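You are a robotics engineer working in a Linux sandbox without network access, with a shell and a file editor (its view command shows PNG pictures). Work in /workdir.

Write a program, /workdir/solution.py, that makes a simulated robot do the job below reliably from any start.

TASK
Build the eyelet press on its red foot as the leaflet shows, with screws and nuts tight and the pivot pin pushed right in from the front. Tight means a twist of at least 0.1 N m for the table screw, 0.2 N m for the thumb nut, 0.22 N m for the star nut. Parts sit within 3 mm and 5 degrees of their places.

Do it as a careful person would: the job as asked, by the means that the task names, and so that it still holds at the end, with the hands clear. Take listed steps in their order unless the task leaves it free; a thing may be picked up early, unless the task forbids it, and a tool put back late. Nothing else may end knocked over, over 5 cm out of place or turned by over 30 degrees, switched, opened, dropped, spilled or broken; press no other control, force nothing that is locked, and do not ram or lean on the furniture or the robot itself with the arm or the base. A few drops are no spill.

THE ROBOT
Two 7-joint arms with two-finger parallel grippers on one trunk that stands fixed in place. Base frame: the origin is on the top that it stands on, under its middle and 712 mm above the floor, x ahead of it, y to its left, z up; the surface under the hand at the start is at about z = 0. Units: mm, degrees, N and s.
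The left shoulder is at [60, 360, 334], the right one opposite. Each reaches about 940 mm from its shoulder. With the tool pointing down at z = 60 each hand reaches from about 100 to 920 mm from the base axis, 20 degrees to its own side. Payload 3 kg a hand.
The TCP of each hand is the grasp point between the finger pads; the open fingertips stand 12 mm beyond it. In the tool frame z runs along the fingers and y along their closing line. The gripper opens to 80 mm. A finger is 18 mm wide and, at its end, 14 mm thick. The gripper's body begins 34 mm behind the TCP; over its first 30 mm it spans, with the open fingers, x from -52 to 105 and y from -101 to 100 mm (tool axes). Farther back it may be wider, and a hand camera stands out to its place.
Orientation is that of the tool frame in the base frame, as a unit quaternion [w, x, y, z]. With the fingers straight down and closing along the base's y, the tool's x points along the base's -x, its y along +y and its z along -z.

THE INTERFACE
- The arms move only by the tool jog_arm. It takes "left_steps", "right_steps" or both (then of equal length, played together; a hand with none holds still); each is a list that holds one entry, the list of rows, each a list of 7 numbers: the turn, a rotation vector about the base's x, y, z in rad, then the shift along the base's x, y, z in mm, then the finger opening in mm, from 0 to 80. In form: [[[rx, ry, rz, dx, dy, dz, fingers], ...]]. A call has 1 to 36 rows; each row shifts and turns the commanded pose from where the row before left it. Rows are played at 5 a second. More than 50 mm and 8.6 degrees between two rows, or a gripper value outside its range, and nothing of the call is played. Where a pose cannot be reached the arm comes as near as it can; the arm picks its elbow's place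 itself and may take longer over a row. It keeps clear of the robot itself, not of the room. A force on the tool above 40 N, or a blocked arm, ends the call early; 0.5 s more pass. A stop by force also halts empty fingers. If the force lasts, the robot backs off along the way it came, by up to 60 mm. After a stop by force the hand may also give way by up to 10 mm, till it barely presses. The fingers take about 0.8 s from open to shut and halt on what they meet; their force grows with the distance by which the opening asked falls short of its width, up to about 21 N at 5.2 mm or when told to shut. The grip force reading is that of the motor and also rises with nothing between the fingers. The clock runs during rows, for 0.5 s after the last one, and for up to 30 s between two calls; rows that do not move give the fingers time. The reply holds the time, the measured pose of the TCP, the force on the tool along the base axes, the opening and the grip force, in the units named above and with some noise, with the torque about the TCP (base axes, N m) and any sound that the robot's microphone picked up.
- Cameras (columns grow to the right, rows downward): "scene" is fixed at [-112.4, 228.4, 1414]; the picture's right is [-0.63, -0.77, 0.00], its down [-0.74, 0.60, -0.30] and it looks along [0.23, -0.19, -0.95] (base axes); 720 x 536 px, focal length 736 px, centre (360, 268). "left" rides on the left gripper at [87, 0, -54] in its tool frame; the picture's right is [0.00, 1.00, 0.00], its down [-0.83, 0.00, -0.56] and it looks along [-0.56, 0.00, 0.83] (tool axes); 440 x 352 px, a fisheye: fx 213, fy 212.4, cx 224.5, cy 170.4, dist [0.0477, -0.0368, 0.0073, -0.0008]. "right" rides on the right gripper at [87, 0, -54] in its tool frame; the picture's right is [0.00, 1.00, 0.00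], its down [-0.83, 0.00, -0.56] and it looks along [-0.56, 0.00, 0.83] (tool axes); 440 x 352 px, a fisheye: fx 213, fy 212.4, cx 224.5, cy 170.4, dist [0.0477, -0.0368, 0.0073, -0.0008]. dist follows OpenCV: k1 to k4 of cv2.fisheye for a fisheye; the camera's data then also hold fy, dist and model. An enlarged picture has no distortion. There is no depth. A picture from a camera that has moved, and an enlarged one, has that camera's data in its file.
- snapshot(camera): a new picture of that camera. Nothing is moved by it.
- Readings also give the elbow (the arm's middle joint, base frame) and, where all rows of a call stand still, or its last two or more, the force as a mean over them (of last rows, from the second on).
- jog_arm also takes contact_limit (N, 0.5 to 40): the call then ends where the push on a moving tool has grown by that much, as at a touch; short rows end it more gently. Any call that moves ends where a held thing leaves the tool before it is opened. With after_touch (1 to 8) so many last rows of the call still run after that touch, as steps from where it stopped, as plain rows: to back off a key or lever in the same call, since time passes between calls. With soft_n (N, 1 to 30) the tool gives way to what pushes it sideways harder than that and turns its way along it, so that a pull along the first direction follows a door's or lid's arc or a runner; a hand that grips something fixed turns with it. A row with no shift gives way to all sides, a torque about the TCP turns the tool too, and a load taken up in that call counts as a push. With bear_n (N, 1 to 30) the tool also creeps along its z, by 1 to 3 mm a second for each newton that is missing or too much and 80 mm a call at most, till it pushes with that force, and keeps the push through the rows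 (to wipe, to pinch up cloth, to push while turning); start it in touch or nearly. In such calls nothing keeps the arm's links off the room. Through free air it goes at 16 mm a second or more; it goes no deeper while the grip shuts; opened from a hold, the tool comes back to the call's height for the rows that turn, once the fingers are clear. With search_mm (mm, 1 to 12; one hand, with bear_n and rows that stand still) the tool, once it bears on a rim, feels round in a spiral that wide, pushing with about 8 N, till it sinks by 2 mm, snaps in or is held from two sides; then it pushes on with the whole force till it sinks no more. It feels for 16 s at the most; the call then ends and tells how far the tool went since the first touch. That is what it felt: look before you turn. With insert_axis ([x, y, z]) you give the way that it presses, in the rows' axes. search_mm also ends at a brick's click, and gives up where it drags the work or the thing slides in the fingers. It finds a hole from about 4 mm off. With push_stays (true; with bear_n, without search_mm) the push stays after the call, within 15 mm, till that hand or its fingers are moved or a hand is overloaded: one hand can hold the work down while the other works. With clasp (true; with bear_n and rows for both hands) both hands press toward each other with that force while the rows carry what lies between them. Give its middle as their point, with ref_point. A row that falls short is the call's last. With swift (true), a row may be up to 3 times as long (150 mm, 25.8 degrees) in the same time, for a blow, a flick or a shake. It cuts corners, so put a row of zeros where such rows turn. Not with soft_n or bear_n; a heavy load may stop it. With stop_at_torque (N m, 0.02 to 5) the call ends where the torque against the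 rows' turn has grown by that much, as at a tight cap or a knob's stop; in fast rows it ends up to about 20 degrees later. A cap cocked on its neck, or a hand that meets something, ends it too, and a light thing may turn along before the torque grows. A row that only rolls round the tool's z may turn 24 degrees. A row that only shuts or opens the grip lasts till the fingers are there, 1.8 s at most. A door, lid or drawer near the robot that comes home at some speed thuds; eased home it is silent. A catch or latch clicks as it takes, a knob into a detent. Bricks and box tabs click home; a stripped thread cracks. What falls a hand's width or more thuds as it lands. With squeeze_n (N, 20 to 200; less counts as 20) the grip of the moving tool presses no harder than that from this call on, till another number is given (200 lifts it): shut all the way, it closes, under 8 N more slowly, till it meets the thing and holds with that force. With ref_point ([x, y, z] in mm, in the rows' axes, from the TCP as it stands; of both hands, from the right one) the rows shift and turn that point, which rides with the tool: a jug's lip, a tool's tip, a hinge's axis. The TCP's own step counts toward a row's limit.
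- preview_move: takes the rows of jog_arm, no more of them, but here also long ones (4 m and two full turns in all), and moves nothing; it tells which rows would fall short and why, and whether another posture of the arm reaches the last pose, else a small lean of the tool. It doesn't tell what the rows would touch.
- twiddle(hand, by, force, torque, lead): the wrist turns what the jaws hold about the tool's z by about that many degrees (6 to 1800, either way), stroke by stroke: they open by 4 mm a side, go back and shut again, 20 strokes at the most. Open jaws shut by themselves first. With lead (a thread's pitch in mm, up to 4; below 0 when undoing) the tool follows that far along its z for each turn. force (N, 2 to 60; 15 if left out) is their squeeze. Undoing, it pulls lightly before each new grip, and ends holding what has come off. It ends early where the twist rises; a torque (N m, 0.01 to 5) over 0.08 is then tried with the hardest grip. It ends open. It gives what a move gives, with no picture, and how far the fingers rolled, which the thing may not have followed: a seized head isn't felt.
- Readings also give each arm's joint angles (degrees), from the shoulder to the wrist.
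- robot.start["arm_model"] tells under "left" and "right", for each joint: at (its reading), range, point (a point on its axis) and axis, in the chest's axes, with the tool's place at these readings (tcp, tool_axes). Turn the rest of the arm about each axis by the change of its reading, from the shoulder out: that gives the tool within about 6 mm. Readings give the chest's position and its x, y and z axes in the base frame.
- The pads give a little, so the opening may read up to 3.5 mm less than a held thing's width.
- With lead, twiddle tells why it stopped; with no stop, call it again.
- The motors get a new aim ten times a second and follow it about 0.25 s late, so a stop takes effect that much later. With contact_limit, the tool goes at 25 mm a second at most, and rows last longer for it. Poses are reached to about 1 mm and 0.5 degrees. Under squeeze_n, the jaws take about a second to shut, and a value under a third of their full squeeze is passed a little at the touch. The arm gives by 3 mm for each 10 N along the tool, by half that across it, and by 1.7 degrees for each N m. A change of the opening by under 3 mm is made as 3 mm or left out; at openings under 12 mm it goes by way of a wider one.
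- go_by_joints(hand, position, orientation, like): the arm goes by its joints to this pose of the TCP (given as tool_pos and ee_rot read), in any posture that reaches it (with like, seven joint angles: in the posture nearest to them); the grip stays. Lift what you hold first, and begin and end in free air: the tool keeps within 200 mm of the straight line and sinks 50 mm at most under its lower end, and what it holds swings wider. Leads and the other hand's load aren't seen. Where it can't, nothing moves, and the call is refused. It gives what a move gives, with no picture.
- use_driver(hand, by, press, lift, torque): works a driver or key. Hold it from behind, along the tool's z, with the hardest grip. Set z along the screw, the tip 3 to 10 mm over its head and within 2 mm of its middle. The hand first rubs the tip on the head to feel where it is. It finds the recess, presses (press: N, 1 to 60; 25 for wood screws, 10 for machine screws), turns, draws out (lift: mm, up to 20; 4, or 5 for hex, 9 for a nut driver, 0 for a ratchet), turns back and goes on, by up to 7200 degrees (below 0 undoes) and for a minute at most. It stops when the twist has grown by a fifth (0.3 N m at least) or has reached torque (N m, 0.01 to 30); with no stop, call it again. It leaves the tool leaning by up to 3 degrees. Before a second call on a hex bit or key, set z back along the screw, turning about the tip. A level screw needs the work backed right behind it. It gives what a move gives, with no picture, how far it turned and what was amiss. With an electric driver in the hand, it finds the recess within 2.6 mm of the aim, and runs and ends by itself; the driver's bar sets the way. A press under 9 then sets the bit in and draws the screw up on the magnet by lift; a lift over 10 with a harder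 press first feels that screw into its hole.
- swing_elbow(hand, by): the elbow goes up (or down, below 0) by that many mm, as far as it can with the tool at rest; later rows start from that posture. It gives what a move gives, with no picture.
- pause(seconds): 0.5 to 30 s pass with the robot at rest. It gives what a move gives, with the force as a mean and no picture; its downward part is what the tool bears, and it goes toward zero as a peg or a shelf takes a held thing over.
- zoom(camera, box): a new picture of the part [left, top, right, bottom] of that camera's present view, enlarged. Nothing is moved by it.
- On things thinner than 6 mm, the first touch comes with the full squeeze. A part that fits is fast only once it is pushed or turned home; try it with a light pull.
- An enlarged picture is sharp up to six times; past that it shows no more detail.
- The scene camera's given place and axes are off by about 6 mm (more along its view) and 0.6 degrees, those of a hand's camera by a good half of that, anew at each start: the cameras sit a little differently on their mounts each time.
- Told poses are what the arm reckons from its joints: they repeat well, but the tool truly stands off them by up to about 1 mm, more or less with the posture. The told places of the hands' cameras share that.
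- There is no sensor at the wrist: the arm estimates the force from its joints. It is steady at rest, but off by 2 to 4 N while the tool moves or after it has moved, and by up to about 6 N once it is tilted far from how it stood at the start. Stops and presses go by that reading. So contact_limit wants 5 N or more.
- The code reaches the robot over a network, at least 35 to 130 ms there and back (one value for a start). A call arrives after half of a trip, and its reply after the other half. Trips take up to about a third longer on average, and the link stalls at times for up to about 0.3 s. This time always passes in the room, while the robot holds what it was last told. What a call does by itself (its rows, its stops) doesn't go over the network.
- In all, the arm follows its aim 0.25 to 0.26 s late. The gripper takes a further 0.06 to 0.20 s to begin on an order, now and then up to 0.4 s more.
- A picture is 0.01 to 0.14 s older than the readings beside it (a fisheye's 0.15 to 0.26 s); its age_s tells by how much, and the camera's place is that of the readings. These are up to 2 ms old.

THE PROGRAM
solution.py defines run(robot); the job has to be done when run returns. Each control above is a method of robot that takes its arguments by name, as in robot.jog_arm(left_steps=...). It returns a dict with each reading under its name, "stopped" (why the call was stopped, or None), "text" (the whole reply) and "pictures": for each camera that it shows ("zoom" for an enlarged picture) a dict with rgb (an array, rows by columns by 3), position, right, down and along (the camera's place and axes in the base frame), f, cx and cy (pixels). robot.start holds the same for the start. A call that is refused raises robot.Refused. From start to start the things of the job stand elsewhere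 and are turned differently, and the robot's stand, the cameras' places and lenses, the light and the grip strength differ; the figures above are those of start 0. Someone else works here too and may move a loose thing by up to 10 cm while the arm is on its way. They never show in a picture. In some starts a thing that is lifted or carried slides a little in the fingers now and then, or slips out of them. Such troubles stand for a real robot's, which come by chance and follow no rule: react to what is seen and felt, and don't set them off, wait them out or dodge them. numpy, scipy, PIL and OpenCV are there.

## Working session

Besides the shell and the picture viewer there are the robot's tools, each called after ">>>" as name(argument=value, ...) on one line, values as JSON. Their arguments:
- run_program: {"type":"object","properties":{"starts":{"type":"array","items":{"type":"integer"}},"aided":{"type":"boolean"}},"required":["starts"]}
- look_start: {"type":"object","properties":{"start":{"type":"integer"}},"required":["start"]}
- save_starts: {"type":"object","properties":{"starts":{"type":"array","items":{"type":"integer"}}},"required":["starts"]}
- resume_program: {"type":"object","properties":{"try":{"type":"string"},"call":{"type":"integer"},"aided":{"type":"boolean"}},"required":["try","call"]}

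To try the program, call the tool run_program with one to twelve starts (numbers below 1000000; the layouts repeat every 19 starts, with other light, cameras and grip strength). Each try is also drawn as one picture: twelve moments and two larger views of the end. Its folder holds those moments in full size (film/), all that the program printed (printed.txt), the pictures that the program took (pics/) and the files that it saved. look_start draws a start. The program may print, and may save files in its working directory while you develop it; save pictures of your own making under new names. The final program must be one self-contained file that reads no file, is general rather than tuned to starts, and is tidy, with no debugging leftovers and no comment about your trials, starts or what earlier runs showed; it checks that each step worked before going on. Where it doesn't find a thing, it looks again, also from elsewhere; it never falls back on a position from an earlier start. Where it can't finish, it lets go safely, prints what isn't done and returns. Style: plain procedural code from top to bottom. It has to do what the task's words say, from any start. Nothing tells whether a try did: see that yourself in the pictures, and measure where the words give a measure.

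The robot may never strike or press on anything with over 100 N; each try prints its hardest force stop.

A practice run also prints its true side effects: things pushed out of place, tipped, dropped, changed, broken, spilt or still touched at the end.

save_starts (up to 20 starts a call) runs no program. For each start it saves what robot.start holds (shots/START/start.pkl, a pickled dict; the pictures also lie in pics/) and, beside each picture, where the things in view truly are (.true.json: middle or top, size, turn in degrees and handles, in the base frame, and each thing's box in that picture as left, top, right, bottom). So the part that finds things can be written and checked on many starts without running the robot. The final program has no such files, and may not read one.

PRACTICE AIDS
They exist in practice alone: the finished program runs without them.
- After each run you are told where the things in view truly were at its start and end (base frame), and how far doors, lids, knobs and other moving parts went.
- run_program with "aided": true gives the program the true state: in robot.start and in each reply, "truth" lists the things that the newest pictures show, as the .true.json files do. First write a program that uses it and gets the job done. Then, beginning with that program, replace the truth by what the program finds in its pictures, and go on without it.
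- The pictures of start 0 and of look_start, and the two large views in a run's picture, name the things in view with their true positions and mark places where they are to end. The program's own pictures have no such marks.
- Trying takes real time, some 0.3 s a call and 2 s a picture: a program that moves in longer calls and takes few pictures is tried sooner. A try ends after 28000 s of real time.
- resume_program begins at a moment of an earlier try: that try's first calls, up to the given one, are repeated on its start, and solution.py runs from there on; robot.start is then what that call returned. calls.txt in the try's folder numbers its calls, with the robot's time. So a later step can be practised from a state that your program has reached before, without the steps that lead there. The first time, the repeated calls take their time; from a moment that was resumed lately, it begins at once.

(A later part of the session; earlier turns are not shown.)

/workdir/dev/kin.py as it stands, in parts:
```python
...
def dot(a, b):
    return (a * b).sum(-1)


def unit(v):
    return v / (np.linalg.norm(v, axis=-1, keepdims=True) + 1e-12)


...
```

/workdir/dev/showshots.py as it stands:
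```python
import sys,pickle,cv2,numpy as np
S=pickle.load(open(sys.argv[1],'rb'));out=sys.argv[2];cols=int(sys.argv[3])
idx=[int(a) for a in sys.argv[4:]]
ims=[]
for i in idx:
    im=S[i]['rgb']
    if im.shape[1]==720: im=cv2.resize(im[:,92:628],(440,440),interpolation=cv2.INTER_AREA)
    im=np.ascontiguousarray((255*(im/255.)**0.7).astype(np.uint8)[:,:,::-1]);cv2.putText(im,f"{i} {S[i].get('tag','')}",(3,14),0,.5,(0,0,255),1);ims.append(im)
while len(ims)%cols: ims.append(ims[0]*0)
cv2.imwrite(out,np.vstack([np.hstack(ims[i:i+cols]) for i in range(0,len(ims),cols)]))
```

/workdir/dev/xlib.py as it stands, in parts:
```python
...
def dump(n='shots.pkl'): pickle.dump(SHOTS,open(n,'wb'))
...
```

View /workdir/tmp/a.png

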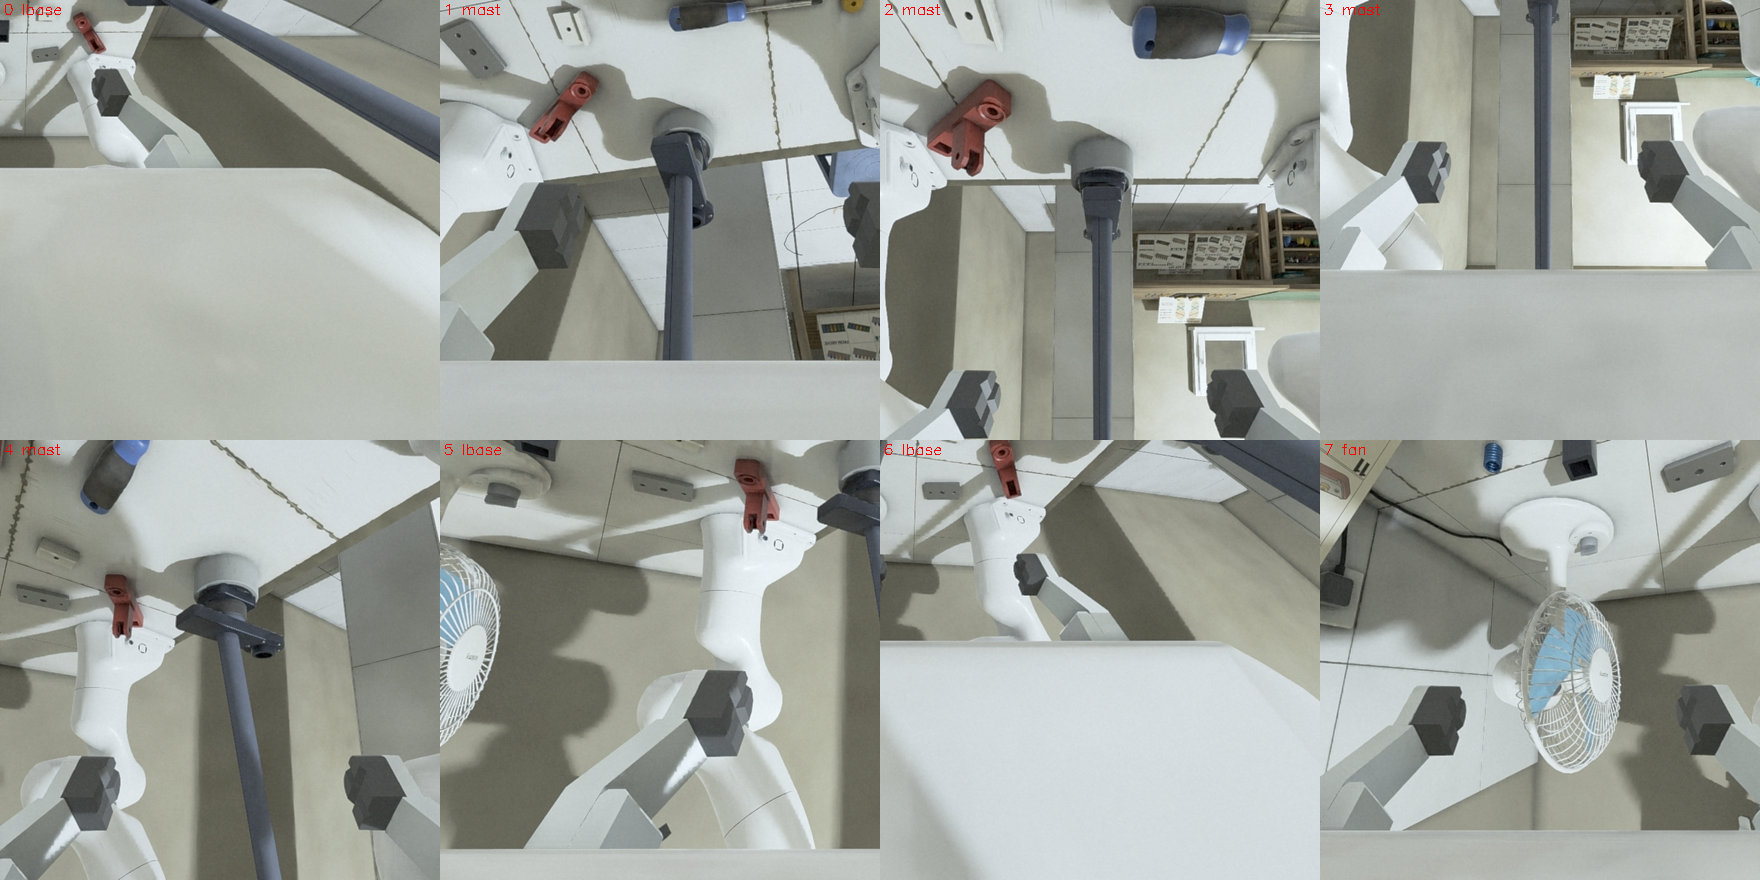

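```bash
cd /workdir; python3 dev/showshots.py runs/006_start0/shots.pkl tmp/a.png 4 8 9 10 11 12 13 17 18 19 20 21 22; python3 dev/showshots.py runs/006_start0/shots.pkl tmp/b.png 4 23 24 25 26 27 28 29 30 31 34 35 36
```

```text
(no output)
```

View /workdir/tmp/a.png

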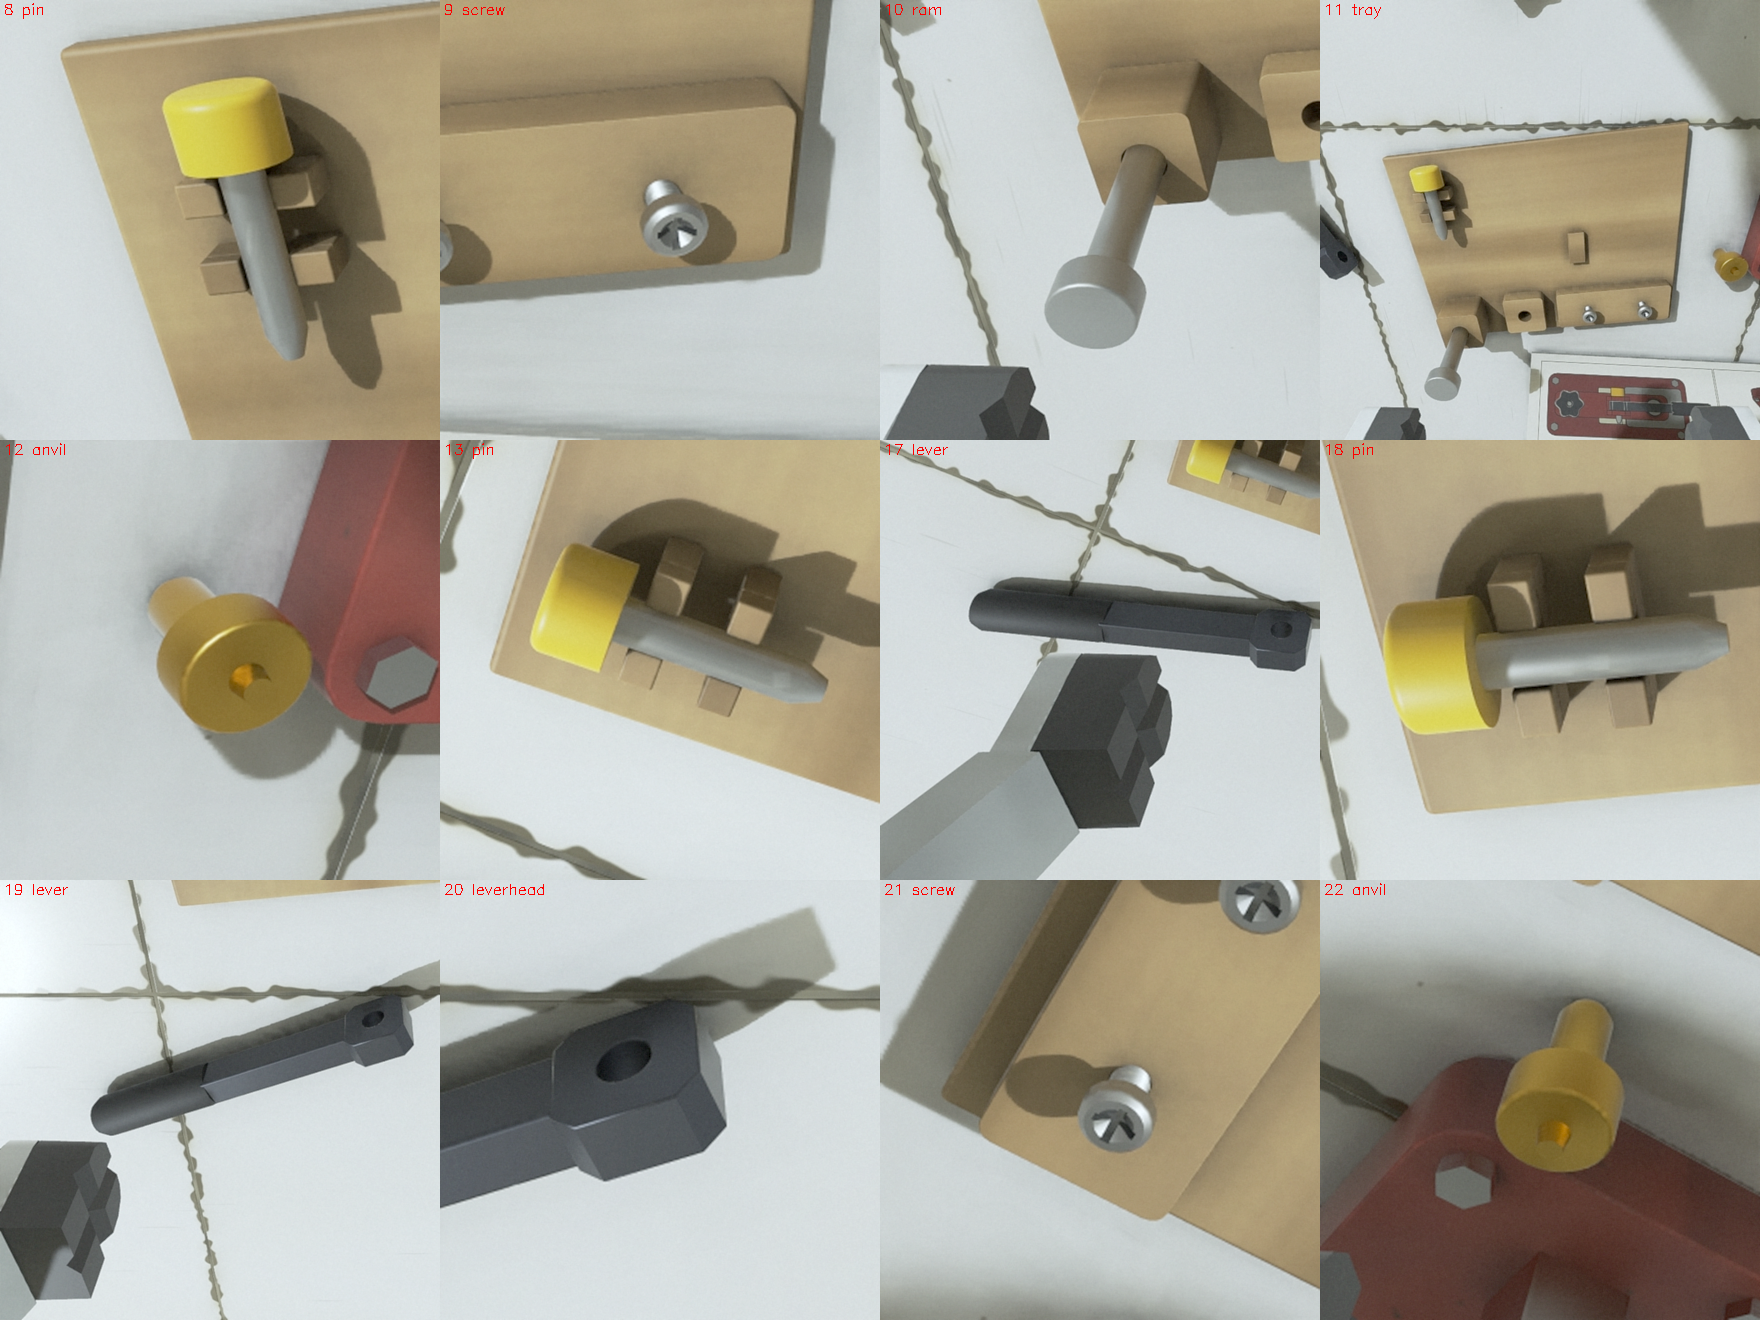

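View /workdir/tmp/b.png

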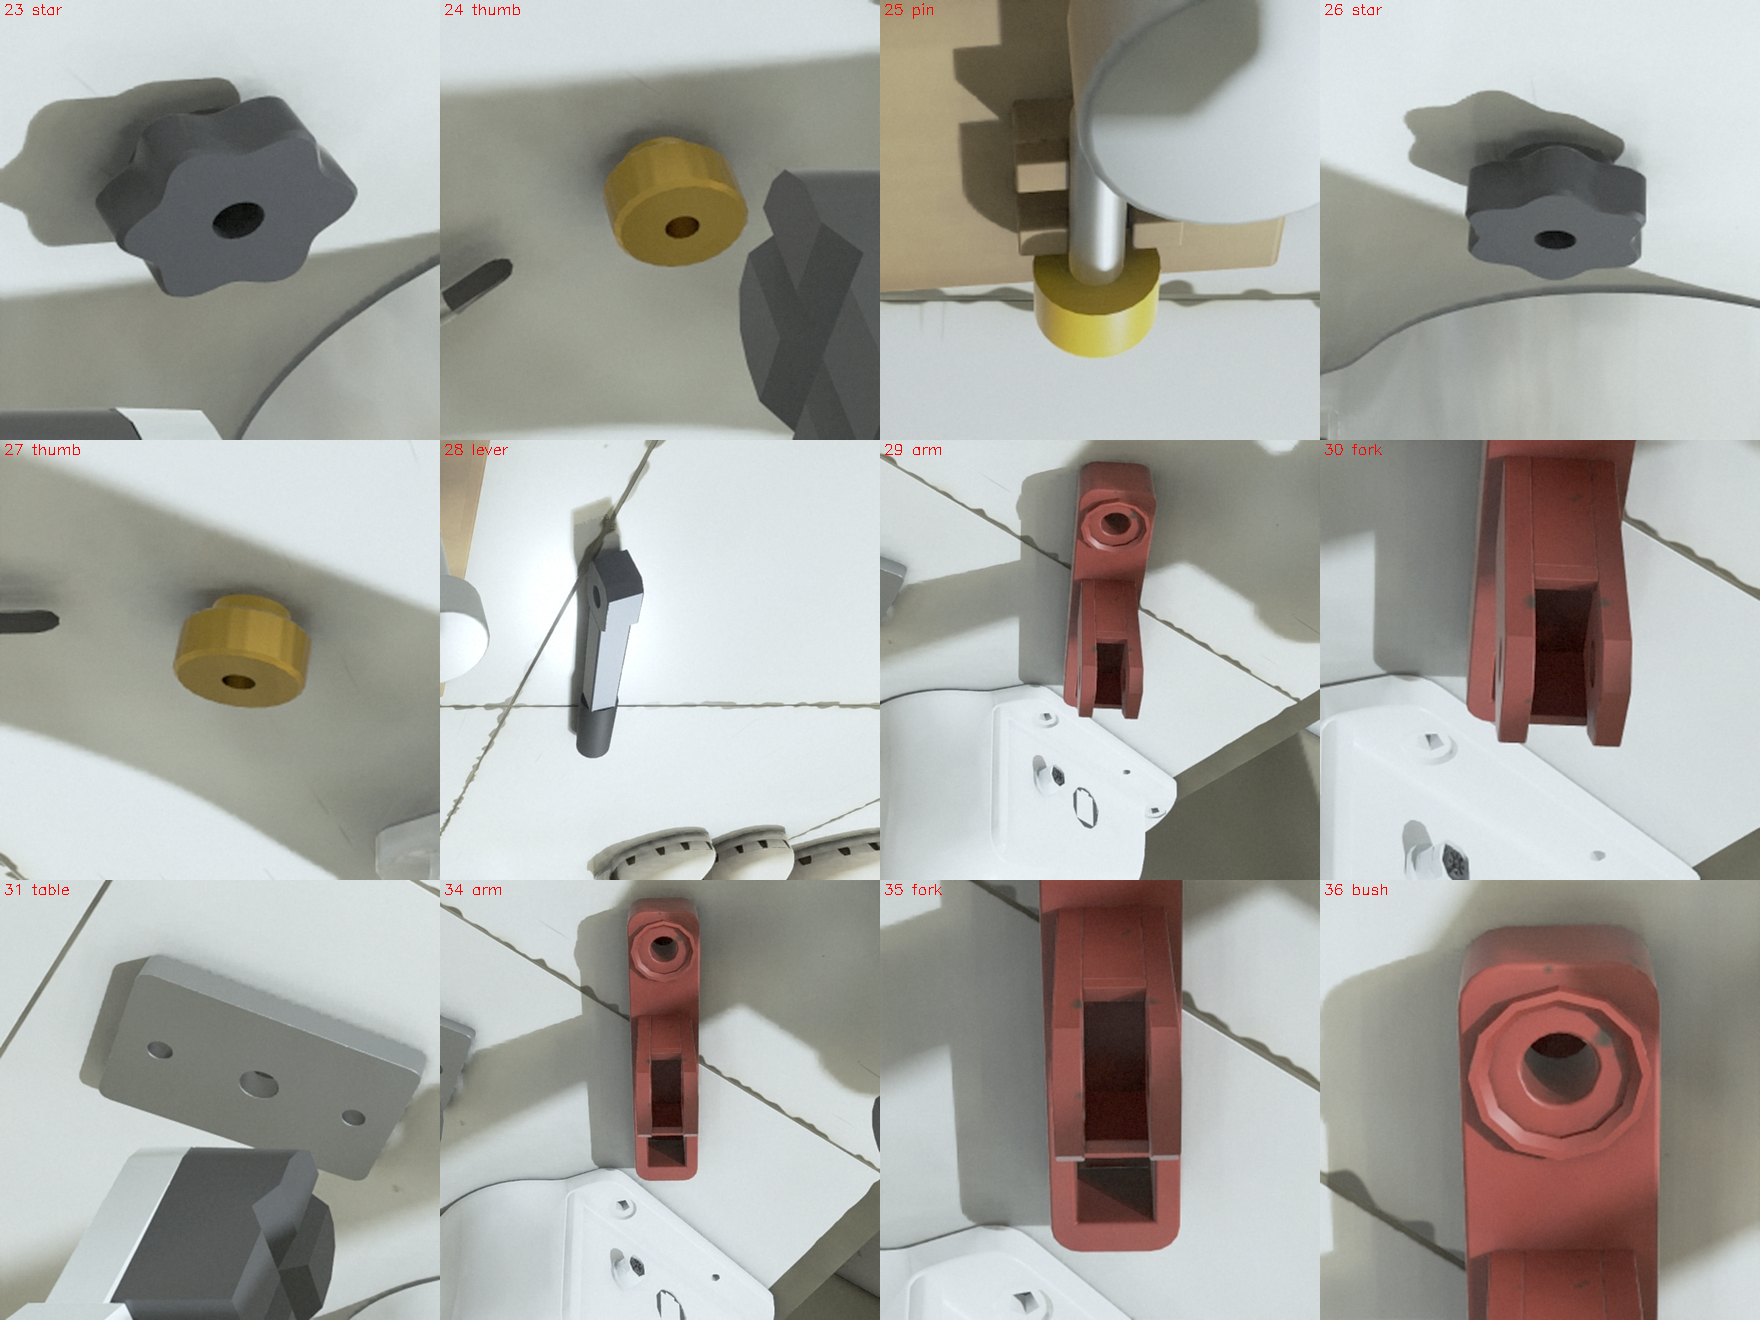

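```bash
cd /workdir; cat > dev/geo.py <<'EOF'
def frame(at=(0, 0, 0), yaw=0., tilt=0., roll=0.):
    """A pose: turned about z by yaw, then about its own y by tilt and its own x by roll."""
    pose = np.eye(4)
    pose[:3, :3] = Rotation.from_euler('ZYX', [yaw, tilt, roll], degrees=True).as_matrix()
    pose[:3, 3] = at
    return pose


def nudge(step):
    """The pose that shifts by step[:3] (mm) and turns by the rotation vector step[3:] (degrees)."""
    pose = np.eye(4)
    pose[:3, :3] = cv2.Rodrigues(np.radians(np.array(step[3:], float)))[0]
    pose[:3, 3] = step[:3]
    return pose


def inv(pose):
    return np.linalg.inv(pose)


def carry(pose, points):
    return np.asarray(points, float) @ pose[:3, :3].T + pose[:3, 3]


def yaw_of(pose):
    return np.degrees(np.arctan2(pose[1, 0], pose[0, 0]))
EOF
cat > dev/mod.py <<'EOF'
def disc(width, x=0., y=0., sides=36, start=0.):
    a = np.radians(start) + np.arange(sides) * 2 * np.pi / sides
    return np.c_[x + width / 2 * np.cos(a), y + width / 2 * np.sin(a)]


def oblong(length, width, x=0., y=0., corner=0., steps=5):
    outline = []
    for k, (sx, sy) in enumerate([(1, 1), (-1, 1), (-1, -1), (1, -1)]):
        for a in (k + np.linspace(0, 1, steps if corner else 1)) * np.pi / 2:
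            outline.append([x + sx * (length / 2 - corner) + corner * np.cos(a),
                            y + sy * (width / 2 - corner) + corner * np.sin(a)])
    return np.array(outline)


def prism(outline, low, high, use='tbs', at=np.eye(4), weight=1.):
    """A piece of a model. Its edges in use: t(op), b(ottom), s(ides); h marks a hole's rim."""
    return dict(outline=np.asarray(outline, float), low=low, high=high, use=use, at=at, weight=weight)


def hole(outline, height, at=np.eye(4), weight=2.):
    return prism(outline, height, height, 'th', at, weight)


def build(*pieces):
    """Samples the pieces' edges, and gives each solid piece the planes that bound it."""
    rows, planes = [], []
    for piece in pieces:
        ring, low, high, use, at = (piece[k] for k in ('outline', 'low', 'high', 'use', 'at'))
        side = np.roll(ring, -1, 0) - ring
        length = np.linalg.norm(side, axis=1)
        along = np.c_[side / length[:, None], np.zeros(len(ring))]
        out, up = np.cross(along, [0, 0, 1.]), np.array([0, 0, 1.])
        gap = np.clip(length.sum() / 70, .8, 5)
        edges = []
        for i, corner in enumerate(ring):
            for mark, z, face in (('t', high, up), ('b', low, -up)):
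                count = max(1, int(length[i] / gap))
                for s in (np.arange(count) + .5) / count if mark in use else ():
                    edges.append([*(corner + s * side[i]), z, *along[i], *face, *(face if 'h' in use else out[i]),
                                  0, length[i] / count])
            count = int(np.clip((high - low) / gap, 1, 20))
            for s in (np.arange(count) + .5) / count if 's' in use else ():
                edges.append([*corner, low + s * (high - low), *up, *out[i - 1], *out[i],
                              out[i - 1] @ out[i] > .8, (high - low) / count])
        if edges:
            edges = np.array(edges)
            rows.append(np.c_[carry(at, edges[:, :3]), (edges[:, 3:12].reshape(-1, 3) @ at[:3, :3].T).reshape(-1, 9),
                              edges[:, 12], edges[:, 13] * piece['weight']])
        if 'h' not in use:
            normals = np.r_[disc(2, sides=16) @ np.eye(2, 3), [up, -up]]
            corners = np.r_[np.c_[ring, np.full(len(ring), low)], np.c_[ring, np.full(len(ring), high)]]
            reach = (corners @ normals.T).max(0)
            reach[:16] *= 1
            reach -= np.r_[np.full(16, .3 + (.002 * length.sum() if len(ring) > 30 else 0)), .2, .2]
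            planes.append(np.c_[normals, -reach] @ inv(at))
    rows = np.concatenate(rows)
    return dict(points=rows[:, :3], along=rows[:, 3:6], face1=rows[:, 6:9], face2=rows[:, 9:12],
                smooth=rows[:, 12] > 0, weight=rows[:, 13], planes=np.array(planes).reshape(-1, 18, 4), pieces=pieces)
EOF
cat > dev/fit.py <<'EOF'
def project(view, points):
    """Pixels of points that are given in the camera's frame."""
    return points[..., :2] / np.maximum(points[..., 2:], 1.) * view['f'] + view['centre']


def hidden(points, eye, planes):
    """Which points have a solid between them and the eye."""
    if not len(planes) or not len(points):
        return np.zeros(len(points), bool)
    start = planes[..., :3] @ points.T + planes[..., 3:]
    slope = (planes[..., :3] @ eye + planes[..., 3])[..., None] - start
    cut = -start / np.where(np.abs(slope) < 1e-9, 1e-9, slope)
    enter = np.where(slope <= -1e-9, cut, 0).max(1)
    leave = np.where(slope > -1e-9, cut, 1).min(1)
    return (leave > enter).any(0)


def in_sight(model, view, to_camera, blockers=None):
    """Indices of the model's edge samples that the picture shows; blockers are planes in the camera's frame."""
    eye = inv(to_camera)[:3, 3]
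    ray = unit(eye - model['points'])
    one, two = dot(ray, model['face1']), dot(ray, model['face2'])
    seen = np.where(model['smooth'], one * two < 0, np.maximum(one, two) > .05)
    points = carry(to_camera, model['points'])
    pixels = project(view, points)
    seen &= (points[:, 2] > 20) & (pixels > 4).all(1) & (pixels < view['size'] - 4).all(1)
    seen &= np.abs(dot(ray, model['along'])) < .985
    index = np.flatnonzero(seen)
    index = index[~hidden(model['points'][index], eye, model['planes'])]
    if blockers is not None:
        index = index[~hidden(points[index], np.zeros(3), blockers)]
    return index


def edge_profiles(model, view, to_camera, index, reach):
    """Pixels and normals of the samples, and the edge strength along each normal, a pixel a step."""
    pixels = project(view, carry(to_camera, model['points'][index]))
    ahead = project(view, carry(to_camera, model['points'][index] + .1 * model['along'][index]))
    along = unit(ahead - pixels)
    normal = along[:, ::-1] * [1, -1]
    line = pixels[:, None] - .5 + np.arange(-reach - 2, reach + 3)[:, None] * normal[:, None]
    colours = sum(cv2.remap(view['tone'], (line + s * along[:, None]).astype(np.float32), None, cv2.INTER_LINEAR,
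                            borderMode=cv2.BORDER_REPLICATE) for s in (-2, 0, 2)) / 3
    return pixels, normal, np.linalg.norm(colours[:, 2:] - colours[:, :-2], axis=2) / view['grain']


def nearest_edges(strength, reach):
    """For each profile, the offset and the sureness of its likeliest edge."""
    left, mid, right = strength[:, :-2], strength[:, 1:-1], strength[:, 2:]
    offsets = np.arange(-reach, reach + 1)
    sure = np.where((mid >= left) & (mid > right), mid * mid / (mid * mid + 30), 0)
    merit = sure * np.minimum(mid, 60) ** .3 / (1 + (1.5 * offsets / reach) ** 2)
    pick = np.arange(len(mid)), merit.argmax(1)
    shift = .5 * (left[pick] - right[pick]) / np.minimum(left[pick] - 2 * mid[pick] + right[pick], -1e-6)
    return offsets[pick[1]] + np.clip(shift, -.5, .5), sure[pick]


def fit(model, views, placed, spread, reaches):
    """The unknowns that lay the model's edges on the pictures' edges.

    placed(x) gives the model's pose in each view's camera frame; spread is how far each unknown may be from 0.
    """
    spread = np.array(spread, float)
    x = np.zeros(len(spread))
    for reach in reaches:
        matches = []
        for view, to_camera in zip(views, placed(x)):
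            index = in_sight(model, view, to_camera, view.get('blockers'))
            if len(index) < 8:
                matches.append((np.zeros((0, 3)), np.zeros((0, 2)), np.zeros(0), np.zeros(0)))
                continue
            pixels, normal, strength = edge_profiles(model, view, to_camera, index, reach)
            offset, sure = nearest_edges(strength, reach)
            weight = model['weight'][index]
            matches.append((model['points'][index], normal, dot(normal, pixels) + offset, sure * weight / weight.mean()))

        def misses(values):
            return np.concatenate([dot(m[1], project(view, carry(to_camera, m[0]))) - m[2]
                                   for m, view, to_camera in zip(matches, views, placed(values))])
        weight = np.concatenate([m[3] for m in matches])
        miss = misses(x)
        slopes = np.array([(misses(x + 1e-3 * e) - miss) * 1e3 for e in np.eye(len(x))]).T
        step = np.zeros(len(x))
        for scale in np.maximum(reach * np.array([.6, .4, .3, .2, .2]), .7):
            w = weight / (1 + ((miss + slopes @ step) / scale) ** 2) ** 2 / (9 + scale ** 2)
            step = -np.linalg.solve(slopes.T @ (slopes * w[:, None]) + np.diag(spread ** -2),
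                                    slopes.T @ (w * miss) + x / spread ** 2)
        x = x + step
    return x
EOF
cat > dev/off.py <<'EOF'
# offline helpers for measuring
import numpy as np,cv2,pickle,time,sys
from scipy.spatial.transform import Rotation
np.set_printoptions(precision=2,suppress=True,linewidth=170)
for f in ('geo','kin','mod','fit'): exec(open(f'/workdir/dev/{f}.py').read())
def as_view(p):
    cam=np.eye(4);cam[:3,:3]=Rotation.from_matrix(np.array([p['right'],p['down'],p['along']]).T).as_matrix();cam[:3,3]=p['position']
    tone=cv2.GaussianBlur(np.log(p['rgb'].astype(np.float32)+25),(0,0),.9)
    d=np.linalg.norm(tone[::3,2:]-tone[::3,:-2],axis=2)
    return dict(rgb=p['rgb'],tone=tone,grain=max(.003,float(np.quantile(d,.35))),told=cam,f=p['f'],centre=np.array([p['cx'],p['cy']]),size=np.array(p['rgb'].shape[1::-1]),hand=p.get('hand'),tag=p.get('tag'),w=p.get('w'),tp=p.get('tp'),tR=p.get('tR'))
def draw(model,v,T,im=None,col=(0,255,0),k=1):
    if im is None: im=cv2.resize((255*(v['rgb']/255.)**.7).astype(np.uint8)[:,:,::-1],None,fx=k,fy=k,interpolation=cv2.INTER_CUBIC)
    idx=in_sight(model,v,T,v.get('blockers'))
    for u in project(v,carry(T,model['points'][idx])): cv2.circle(im,tuple(int(a) for a in (u*k-.5)*16),12,col,-1,cv2.LINE_AA,4)
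    return im
def sheet(ims,out,cols=4,size=440):
    ims=[cv2.resize(i[:,(i.shape[1]-i.shape[0])//2:][:,:i.shape[0]],(size,size),interpolation=cv2.INTER_AREA) for i in ims]
    while len(ims)%cols: ims.append(ims[0]*0)
    cv2.imwrite(out,np.vstack([np.hstack(ims[i:i+cols]) for i in range(0,len(ims),cols)]))
EOF
cat > tmp/t.py <<'EOF'
exec(open('dev/off.py').read())
V=[as_view(s) for r in ('005','006') for s in pickle.load(open(f'runs/{r}_start0/shots.pkl','rb'))]
for h in ('left','right'):
    M=[]
    for v in V:
        if v['hand']==h:
            T=np.eye(4);T[:3,:3]=v['tR'];T[:3,3]=v['tp'];M.append(inv(T)@v['told'])
    print(np.round(np.mean(M,0),4).tolist(),np.std(M,0)[:3,3])
def foot(p):
    return build(prism(oblong(p['L'],p['W'],p['cx'],0,p['r']),0,p['H']),
      hole(disc(p['d0']),p['H']),hole(disc(p['d1'],p['s']),p['H']),hole(disc(p['d1'],-p['s']),p['H']),
      *[prism(disc(p['bd'],p['cx']+a*p['bx'],b*p['by'],6,p['ba']),p['H'],p['H']+p['bh'],'t') for a in(1,-1) for b in (1,-1)],
      prism(disc(p['sd'],p['sx']),p['H'],p['sh'],'ts'),prism(oblong(p['pw'],p['pw'],p['px']),p['H'],p['ph']),prism(disc(p['td'],p['px']),p['ph'],p['th'],'ts'))
p=dict(L=200,W=88,cx=46,r=12,H=16,d0=10,d1=6,s=27,bd=11,bx=90,by=34,ba=0,bh=4,sd=6,sx=59,sh=40,pw=20,px=110,ph=96,td=8,th=120)
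m=foot(p)
vs=[v for v in V if v['tag'] in('foot','post')]
print([(v['hand'],v['tag']) for v in vs])
T=frame([335,-25,0],-90)
sheet([draw(m,v,inv(v['told'])@T) for v in vs[:12]],'tmp/a.png')
EOF
python3 tmp/t.py
```

```text
[[-0.0007, -0.8268, -0.5624, 87.5813], [1.0, -0.0006, -0.0004, 0.2528], [0.0, -0.5624, 0.8268, -54.3693], [0.0, 0.0, 0.0, 1.0]] [0.14 0.05 0.12]
[[-0.0012, -0.8269, -0.5623, 85.9745], [1.0, -0.0009, -0.0009, -0.0488], [0.0003, -0.5623, 0.8269, -53.1056], [0.0, 0.0, 0.0, 1.0]] [0.18 0.17 0.16]
[('scene', 'foot'), ('scene', 'post'), ('right', 'foot'), ('right', 'foot'), ('right', 'post'), ('right', 'foot'), ('right', 'post'), ('right', 'foot'), ('right', 'post'), ('right', 'foot'), ('right', 'post'), ('left', 'foot'), ('left', 'foot')]
```

View /workdir/tmp/a.png

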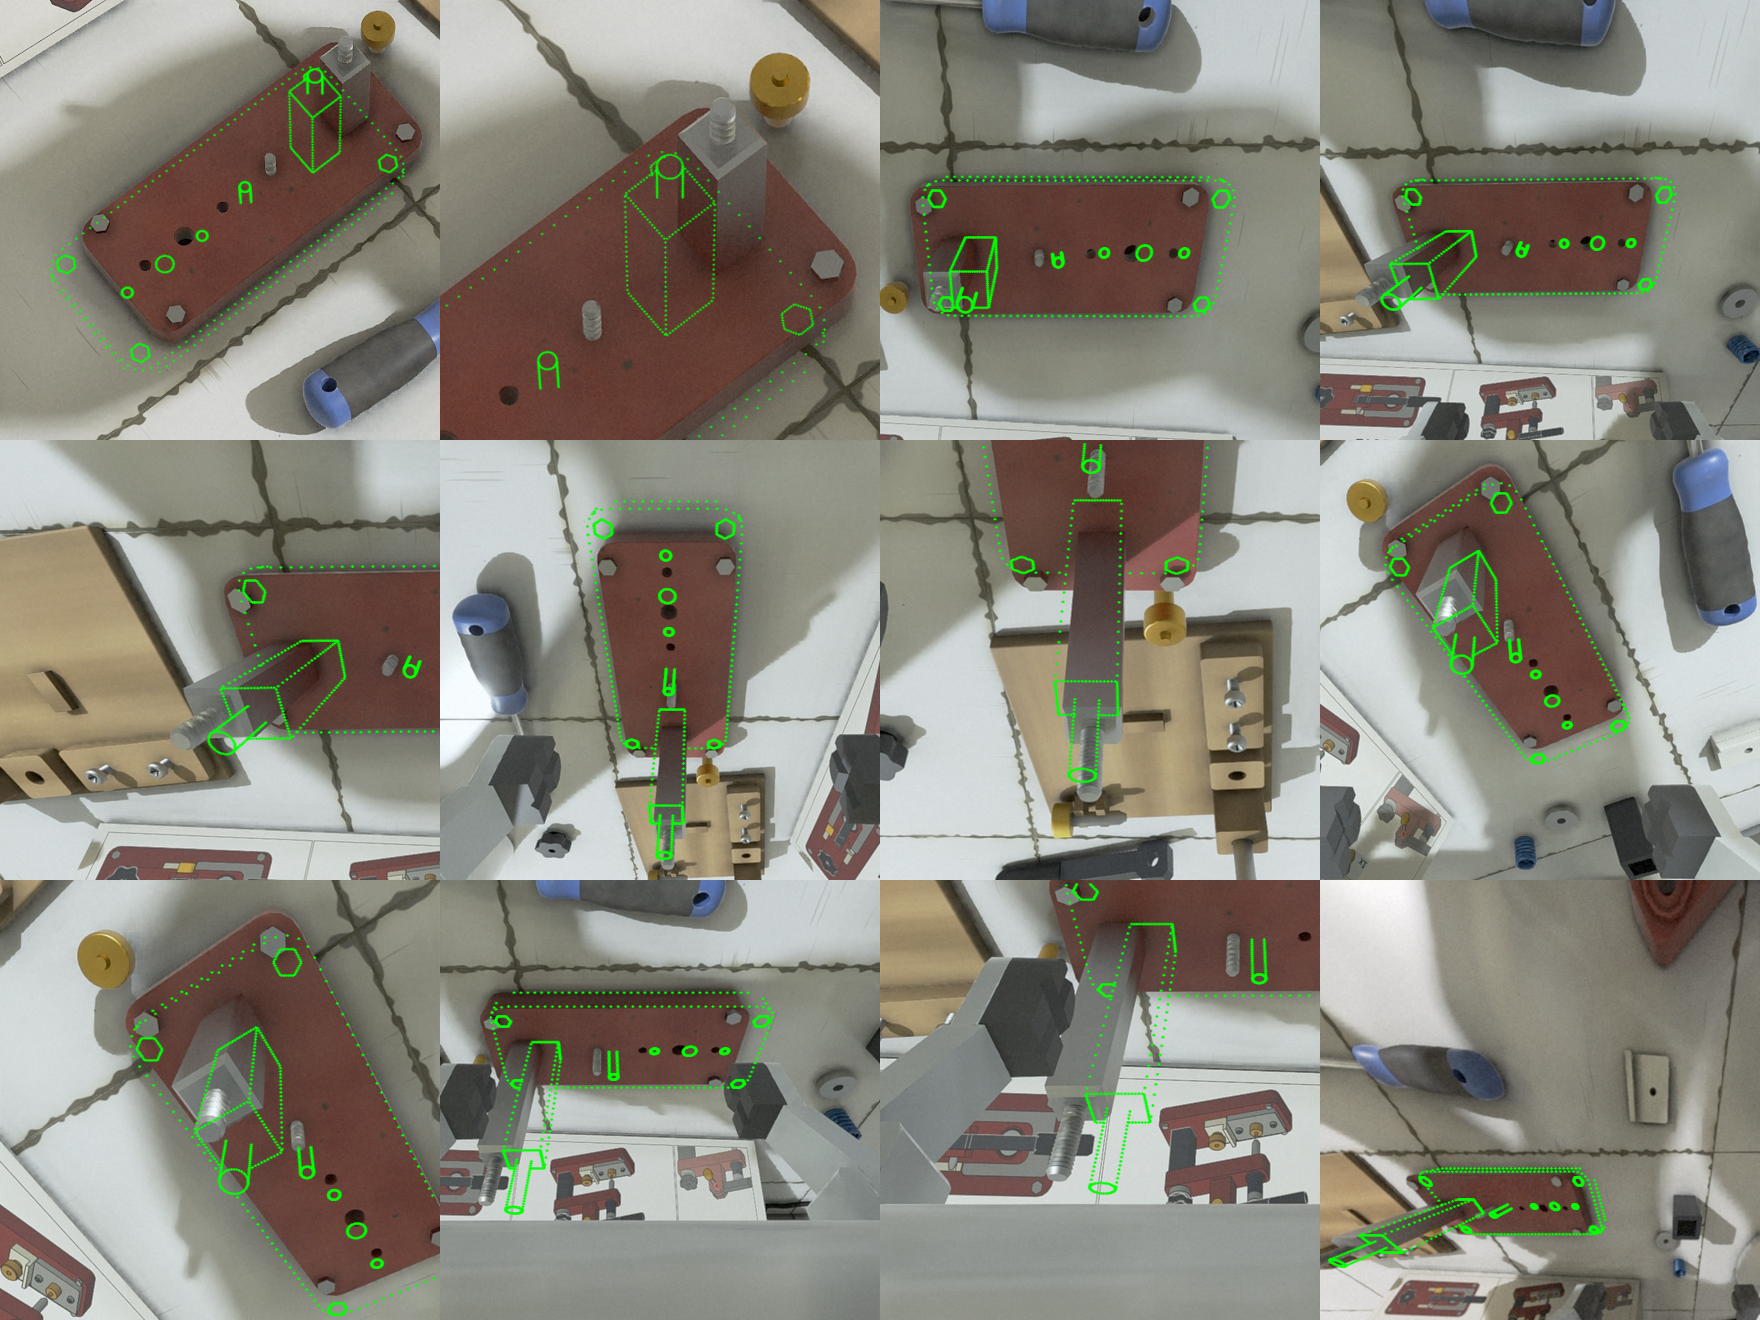

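```bash
cd /workdir; cat >> dev/off.py <<'EOF'
CAL={'left':np.zeros(6),'right':np.zeros(6),'scene':np.zeros(6)}
def tocam(v,T,cal=None): return inv(v['told']@nudge((cal or CAL)[v['hand']]))@T
def pfit(make,p,free,views,place,reaches=(12,8,5,3,3,2),sig=3.,calfree=(),verbose=True):
    """make(p)->model ; place(p,v)->world pose."""
    p=dict(p);keys=list(free)+[(h,i) for h in calfree for i in range(6)]
    p0=dict(p)
    def get(k): return CAL[k[0]][k[1]] if isinstance(k,tuple) else p[k]
    def put(k,x):
        if isinstance(k,tuple): CAL[k[0]][k[1]]=x
        else: p[k]=x
    for reach in reaches:
        m=make(p);M=[]
        for v in views:
            T=tocam(v,place(p,v));idx=in_sight(m,v,T,v.get('blockers'))
            if len(idx)<8: M.append((idx[:0],np.zeros((0,2)),np.zeros(0),np.zeros(0)));continue
            px,n,s=edge_profiles(m,v,T,idx,reach);o,su=nearest_edges(s,reach)
            M.append((idx,n,dot(n,px)+o,su))
        def res(mm): return np.concatenate([dot(a[1],project(v,carry(tocam(v,place(p,v)),mm['points'][a[0]])))-a[2] for a,v in zip(M,views)])
        r=res(m);J=[]
        for k in keys:
            x=get(k)
            for e in (1e-4,-1e-4):
                put(k,x+e);mm=make(p) if not isinstance(k,tuple) else m
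                if len(mm['points'])==len(m['points']): break
            J.append((res(mm)-r)/e if len(mm['points'])==len(m['points']) else r*0);put(k,x)
        J=np.array(J).T;w0=np.concatenate([a[3] for a in M]);st=np.zeros(len(keys))
        S=np.array([(sig if not isinstance(k,tuple) else (4 if k[1]<3 else .5)) for k in keys]);x0=np.array([get(k)-(0 if isinstance(k,tuple) else p0[k]) for k in keys])
        for sc in np.maximum(reach*np.array([.6,.4,.3,.2,.2]),.7):
            w=w0/(1+((r+J@st)/sc)**2)**2/(9+sc**2);H=J.T@(J*w[:,None])+np.diag(S**-2.)
            st=-np.linalg.solve(H,J.T@(w*r)+x0/S**2)
        for k,s in zip(keys,st): put(k,get(k)+s)
    sd=np.sqrt(np.diag(np.linalg.inv(H)))
    if verbose:
        print(' '.join('%s=%.2f(%.2f)'%(k,p[k],s) for k,s in zip(free,sd)),'| med res %.2f'%np.median(np.abs(r+J@st)))
        for h in calfree: print(h,CAL[h])
    return p
def flat(p,v): return frame([p['X'],p['Y'],p.get('Z',0)],p.get('yaw',0),p.get('tilt',0),p.get('roll',0))
def show(make,p,views,place=flat,k=1): 
    m=make(p);return [draw(m,v,tocam(v,place(p,v)),k=k) for v in views]
EOF
cat > tmp/t.py <<'EOF'
exec(open('dev/off.py').read())
V=[as_view(s) for r in ('005','006') for s in pickle.load(open(f'runs/{r}_start0/shots.pkl','rb'))]
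def foot(p):
    return build(prism(oblong(p['L'],p['W'],p['cx'],0,p['r']),0,p['H']),
      hole(disc(p['d0']),p['H']),hole(disc(p['d1'],p['s']),p['H']),hole(disc(p['d1'],-p['s']),p['H']),
      *[prism(disc(p['bd'],p['cx']+a*p['bx'],b*p['by'],6,p['ba']),p['H'],p['H']+p['bh'],'t') for a in(1,-1) for b in (1,-1)],
      prism(disc(p['sd'],p['sx']),p['H'],p['sh'],'ts'),prism(oblong(p['pw'],p['pw'],p['px']),p['H'],p['ph']),prism(disc(p['td'],p['px']),p['ph'],p['th'],'ts'))
p=dict(L=186,W=84,cx=50,r=12,H=16,d0=10,d1=6,s=27,bd=11,bx=83,by=33,ba=0,bh=4,sd=6,sx=59,sh=40,pw=20,px=112,ph=94,td=8,th=118,X=335,Y=-36,yaw=-90)
vs=[v for v in V if v['tag'] in('foot','post')]
hv=[v for v in vs if v['hand']=='right']
p=pfit(foot,p,['X','Y','yaw'],hv,flat,(20,12,8))
p=pfit(foot,p,list(p),hv,flat,(12,12,8,8,5,3))
p=pfit(foot,p,list(p),hv,flat,(8,5,3,3,2),calfree=['right'])
p=pfit(foot,p,[],[v for v in vs if v['hand']!='right'],flat,(30,20,12,8,5,3,3,2),calfree=['left','scene'])
pickle.dump(CAL,open('tmp/cal0.pkl','wb'))
sheet(show(foot,p,vs[:1]+vs[2:13]),'tmp/a.png')
EOF
python3 tmp/t.py
```

```text
X=334.76(0.13) Y=-36.96(0.07) yaw=-89.87(0.08) | med res 1.88
L=188.54(0.43) W=83.63(0.26) cx=52.15(0.26) r=11.81(1.20) H=14.61(0.23) d0=9.91(0.58) d1=5.65(0.35) s=27.95(0.23) bd=11.47(0.31) bx=84.30(0.21) by=34.00(0.20) ba=0.10(2.58) bh=6.10(0.39) sd=6.09(0.24) sx=63.00(0.25) sh=35.37(0.42) pw=20.08(0.16) px=117.12(0.23) ph=92.64(0.19) td=7.59(0.22) th=116.39(0.18) X=335.15(0.14) Y=-33.11(0.21) yaw=-89.56(0.08) | med res 0.84
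L=190.22(0.54) W=83.69(0.21) cx=51.79(0.22) r=11.84(0.92) H=14.75(0.79) d0=10.37(0.37) d1=5.71(0.23) s=28.05(0.16) bd=11.05(0.28) bx=84.76(0.20) by=34.98(0.17) ba=0.17(2.52) bh=4.24(0.34) sd=6.20(0.16) sx=63.04(0.20) sh=34.90(0.85) pw=20.06(0.11) px=117.07(0.19) ph=93.17(0.78) td=8.00(0.14) th=115.90(0.78) X=333.40(0.10) Y=-35.21(0.16) yaw=-89.84(0.09) | med res 0.30
right [-0.89 -0.84 -1.31  0.16 -0.28  0.16]
 | med res 0.67
left [ 0.86 -4.23  3.49 -0.01  0.12  0.11]
scene [ 0.07  0.17  0.03 -0.18 -0.1   0.1 ]
```

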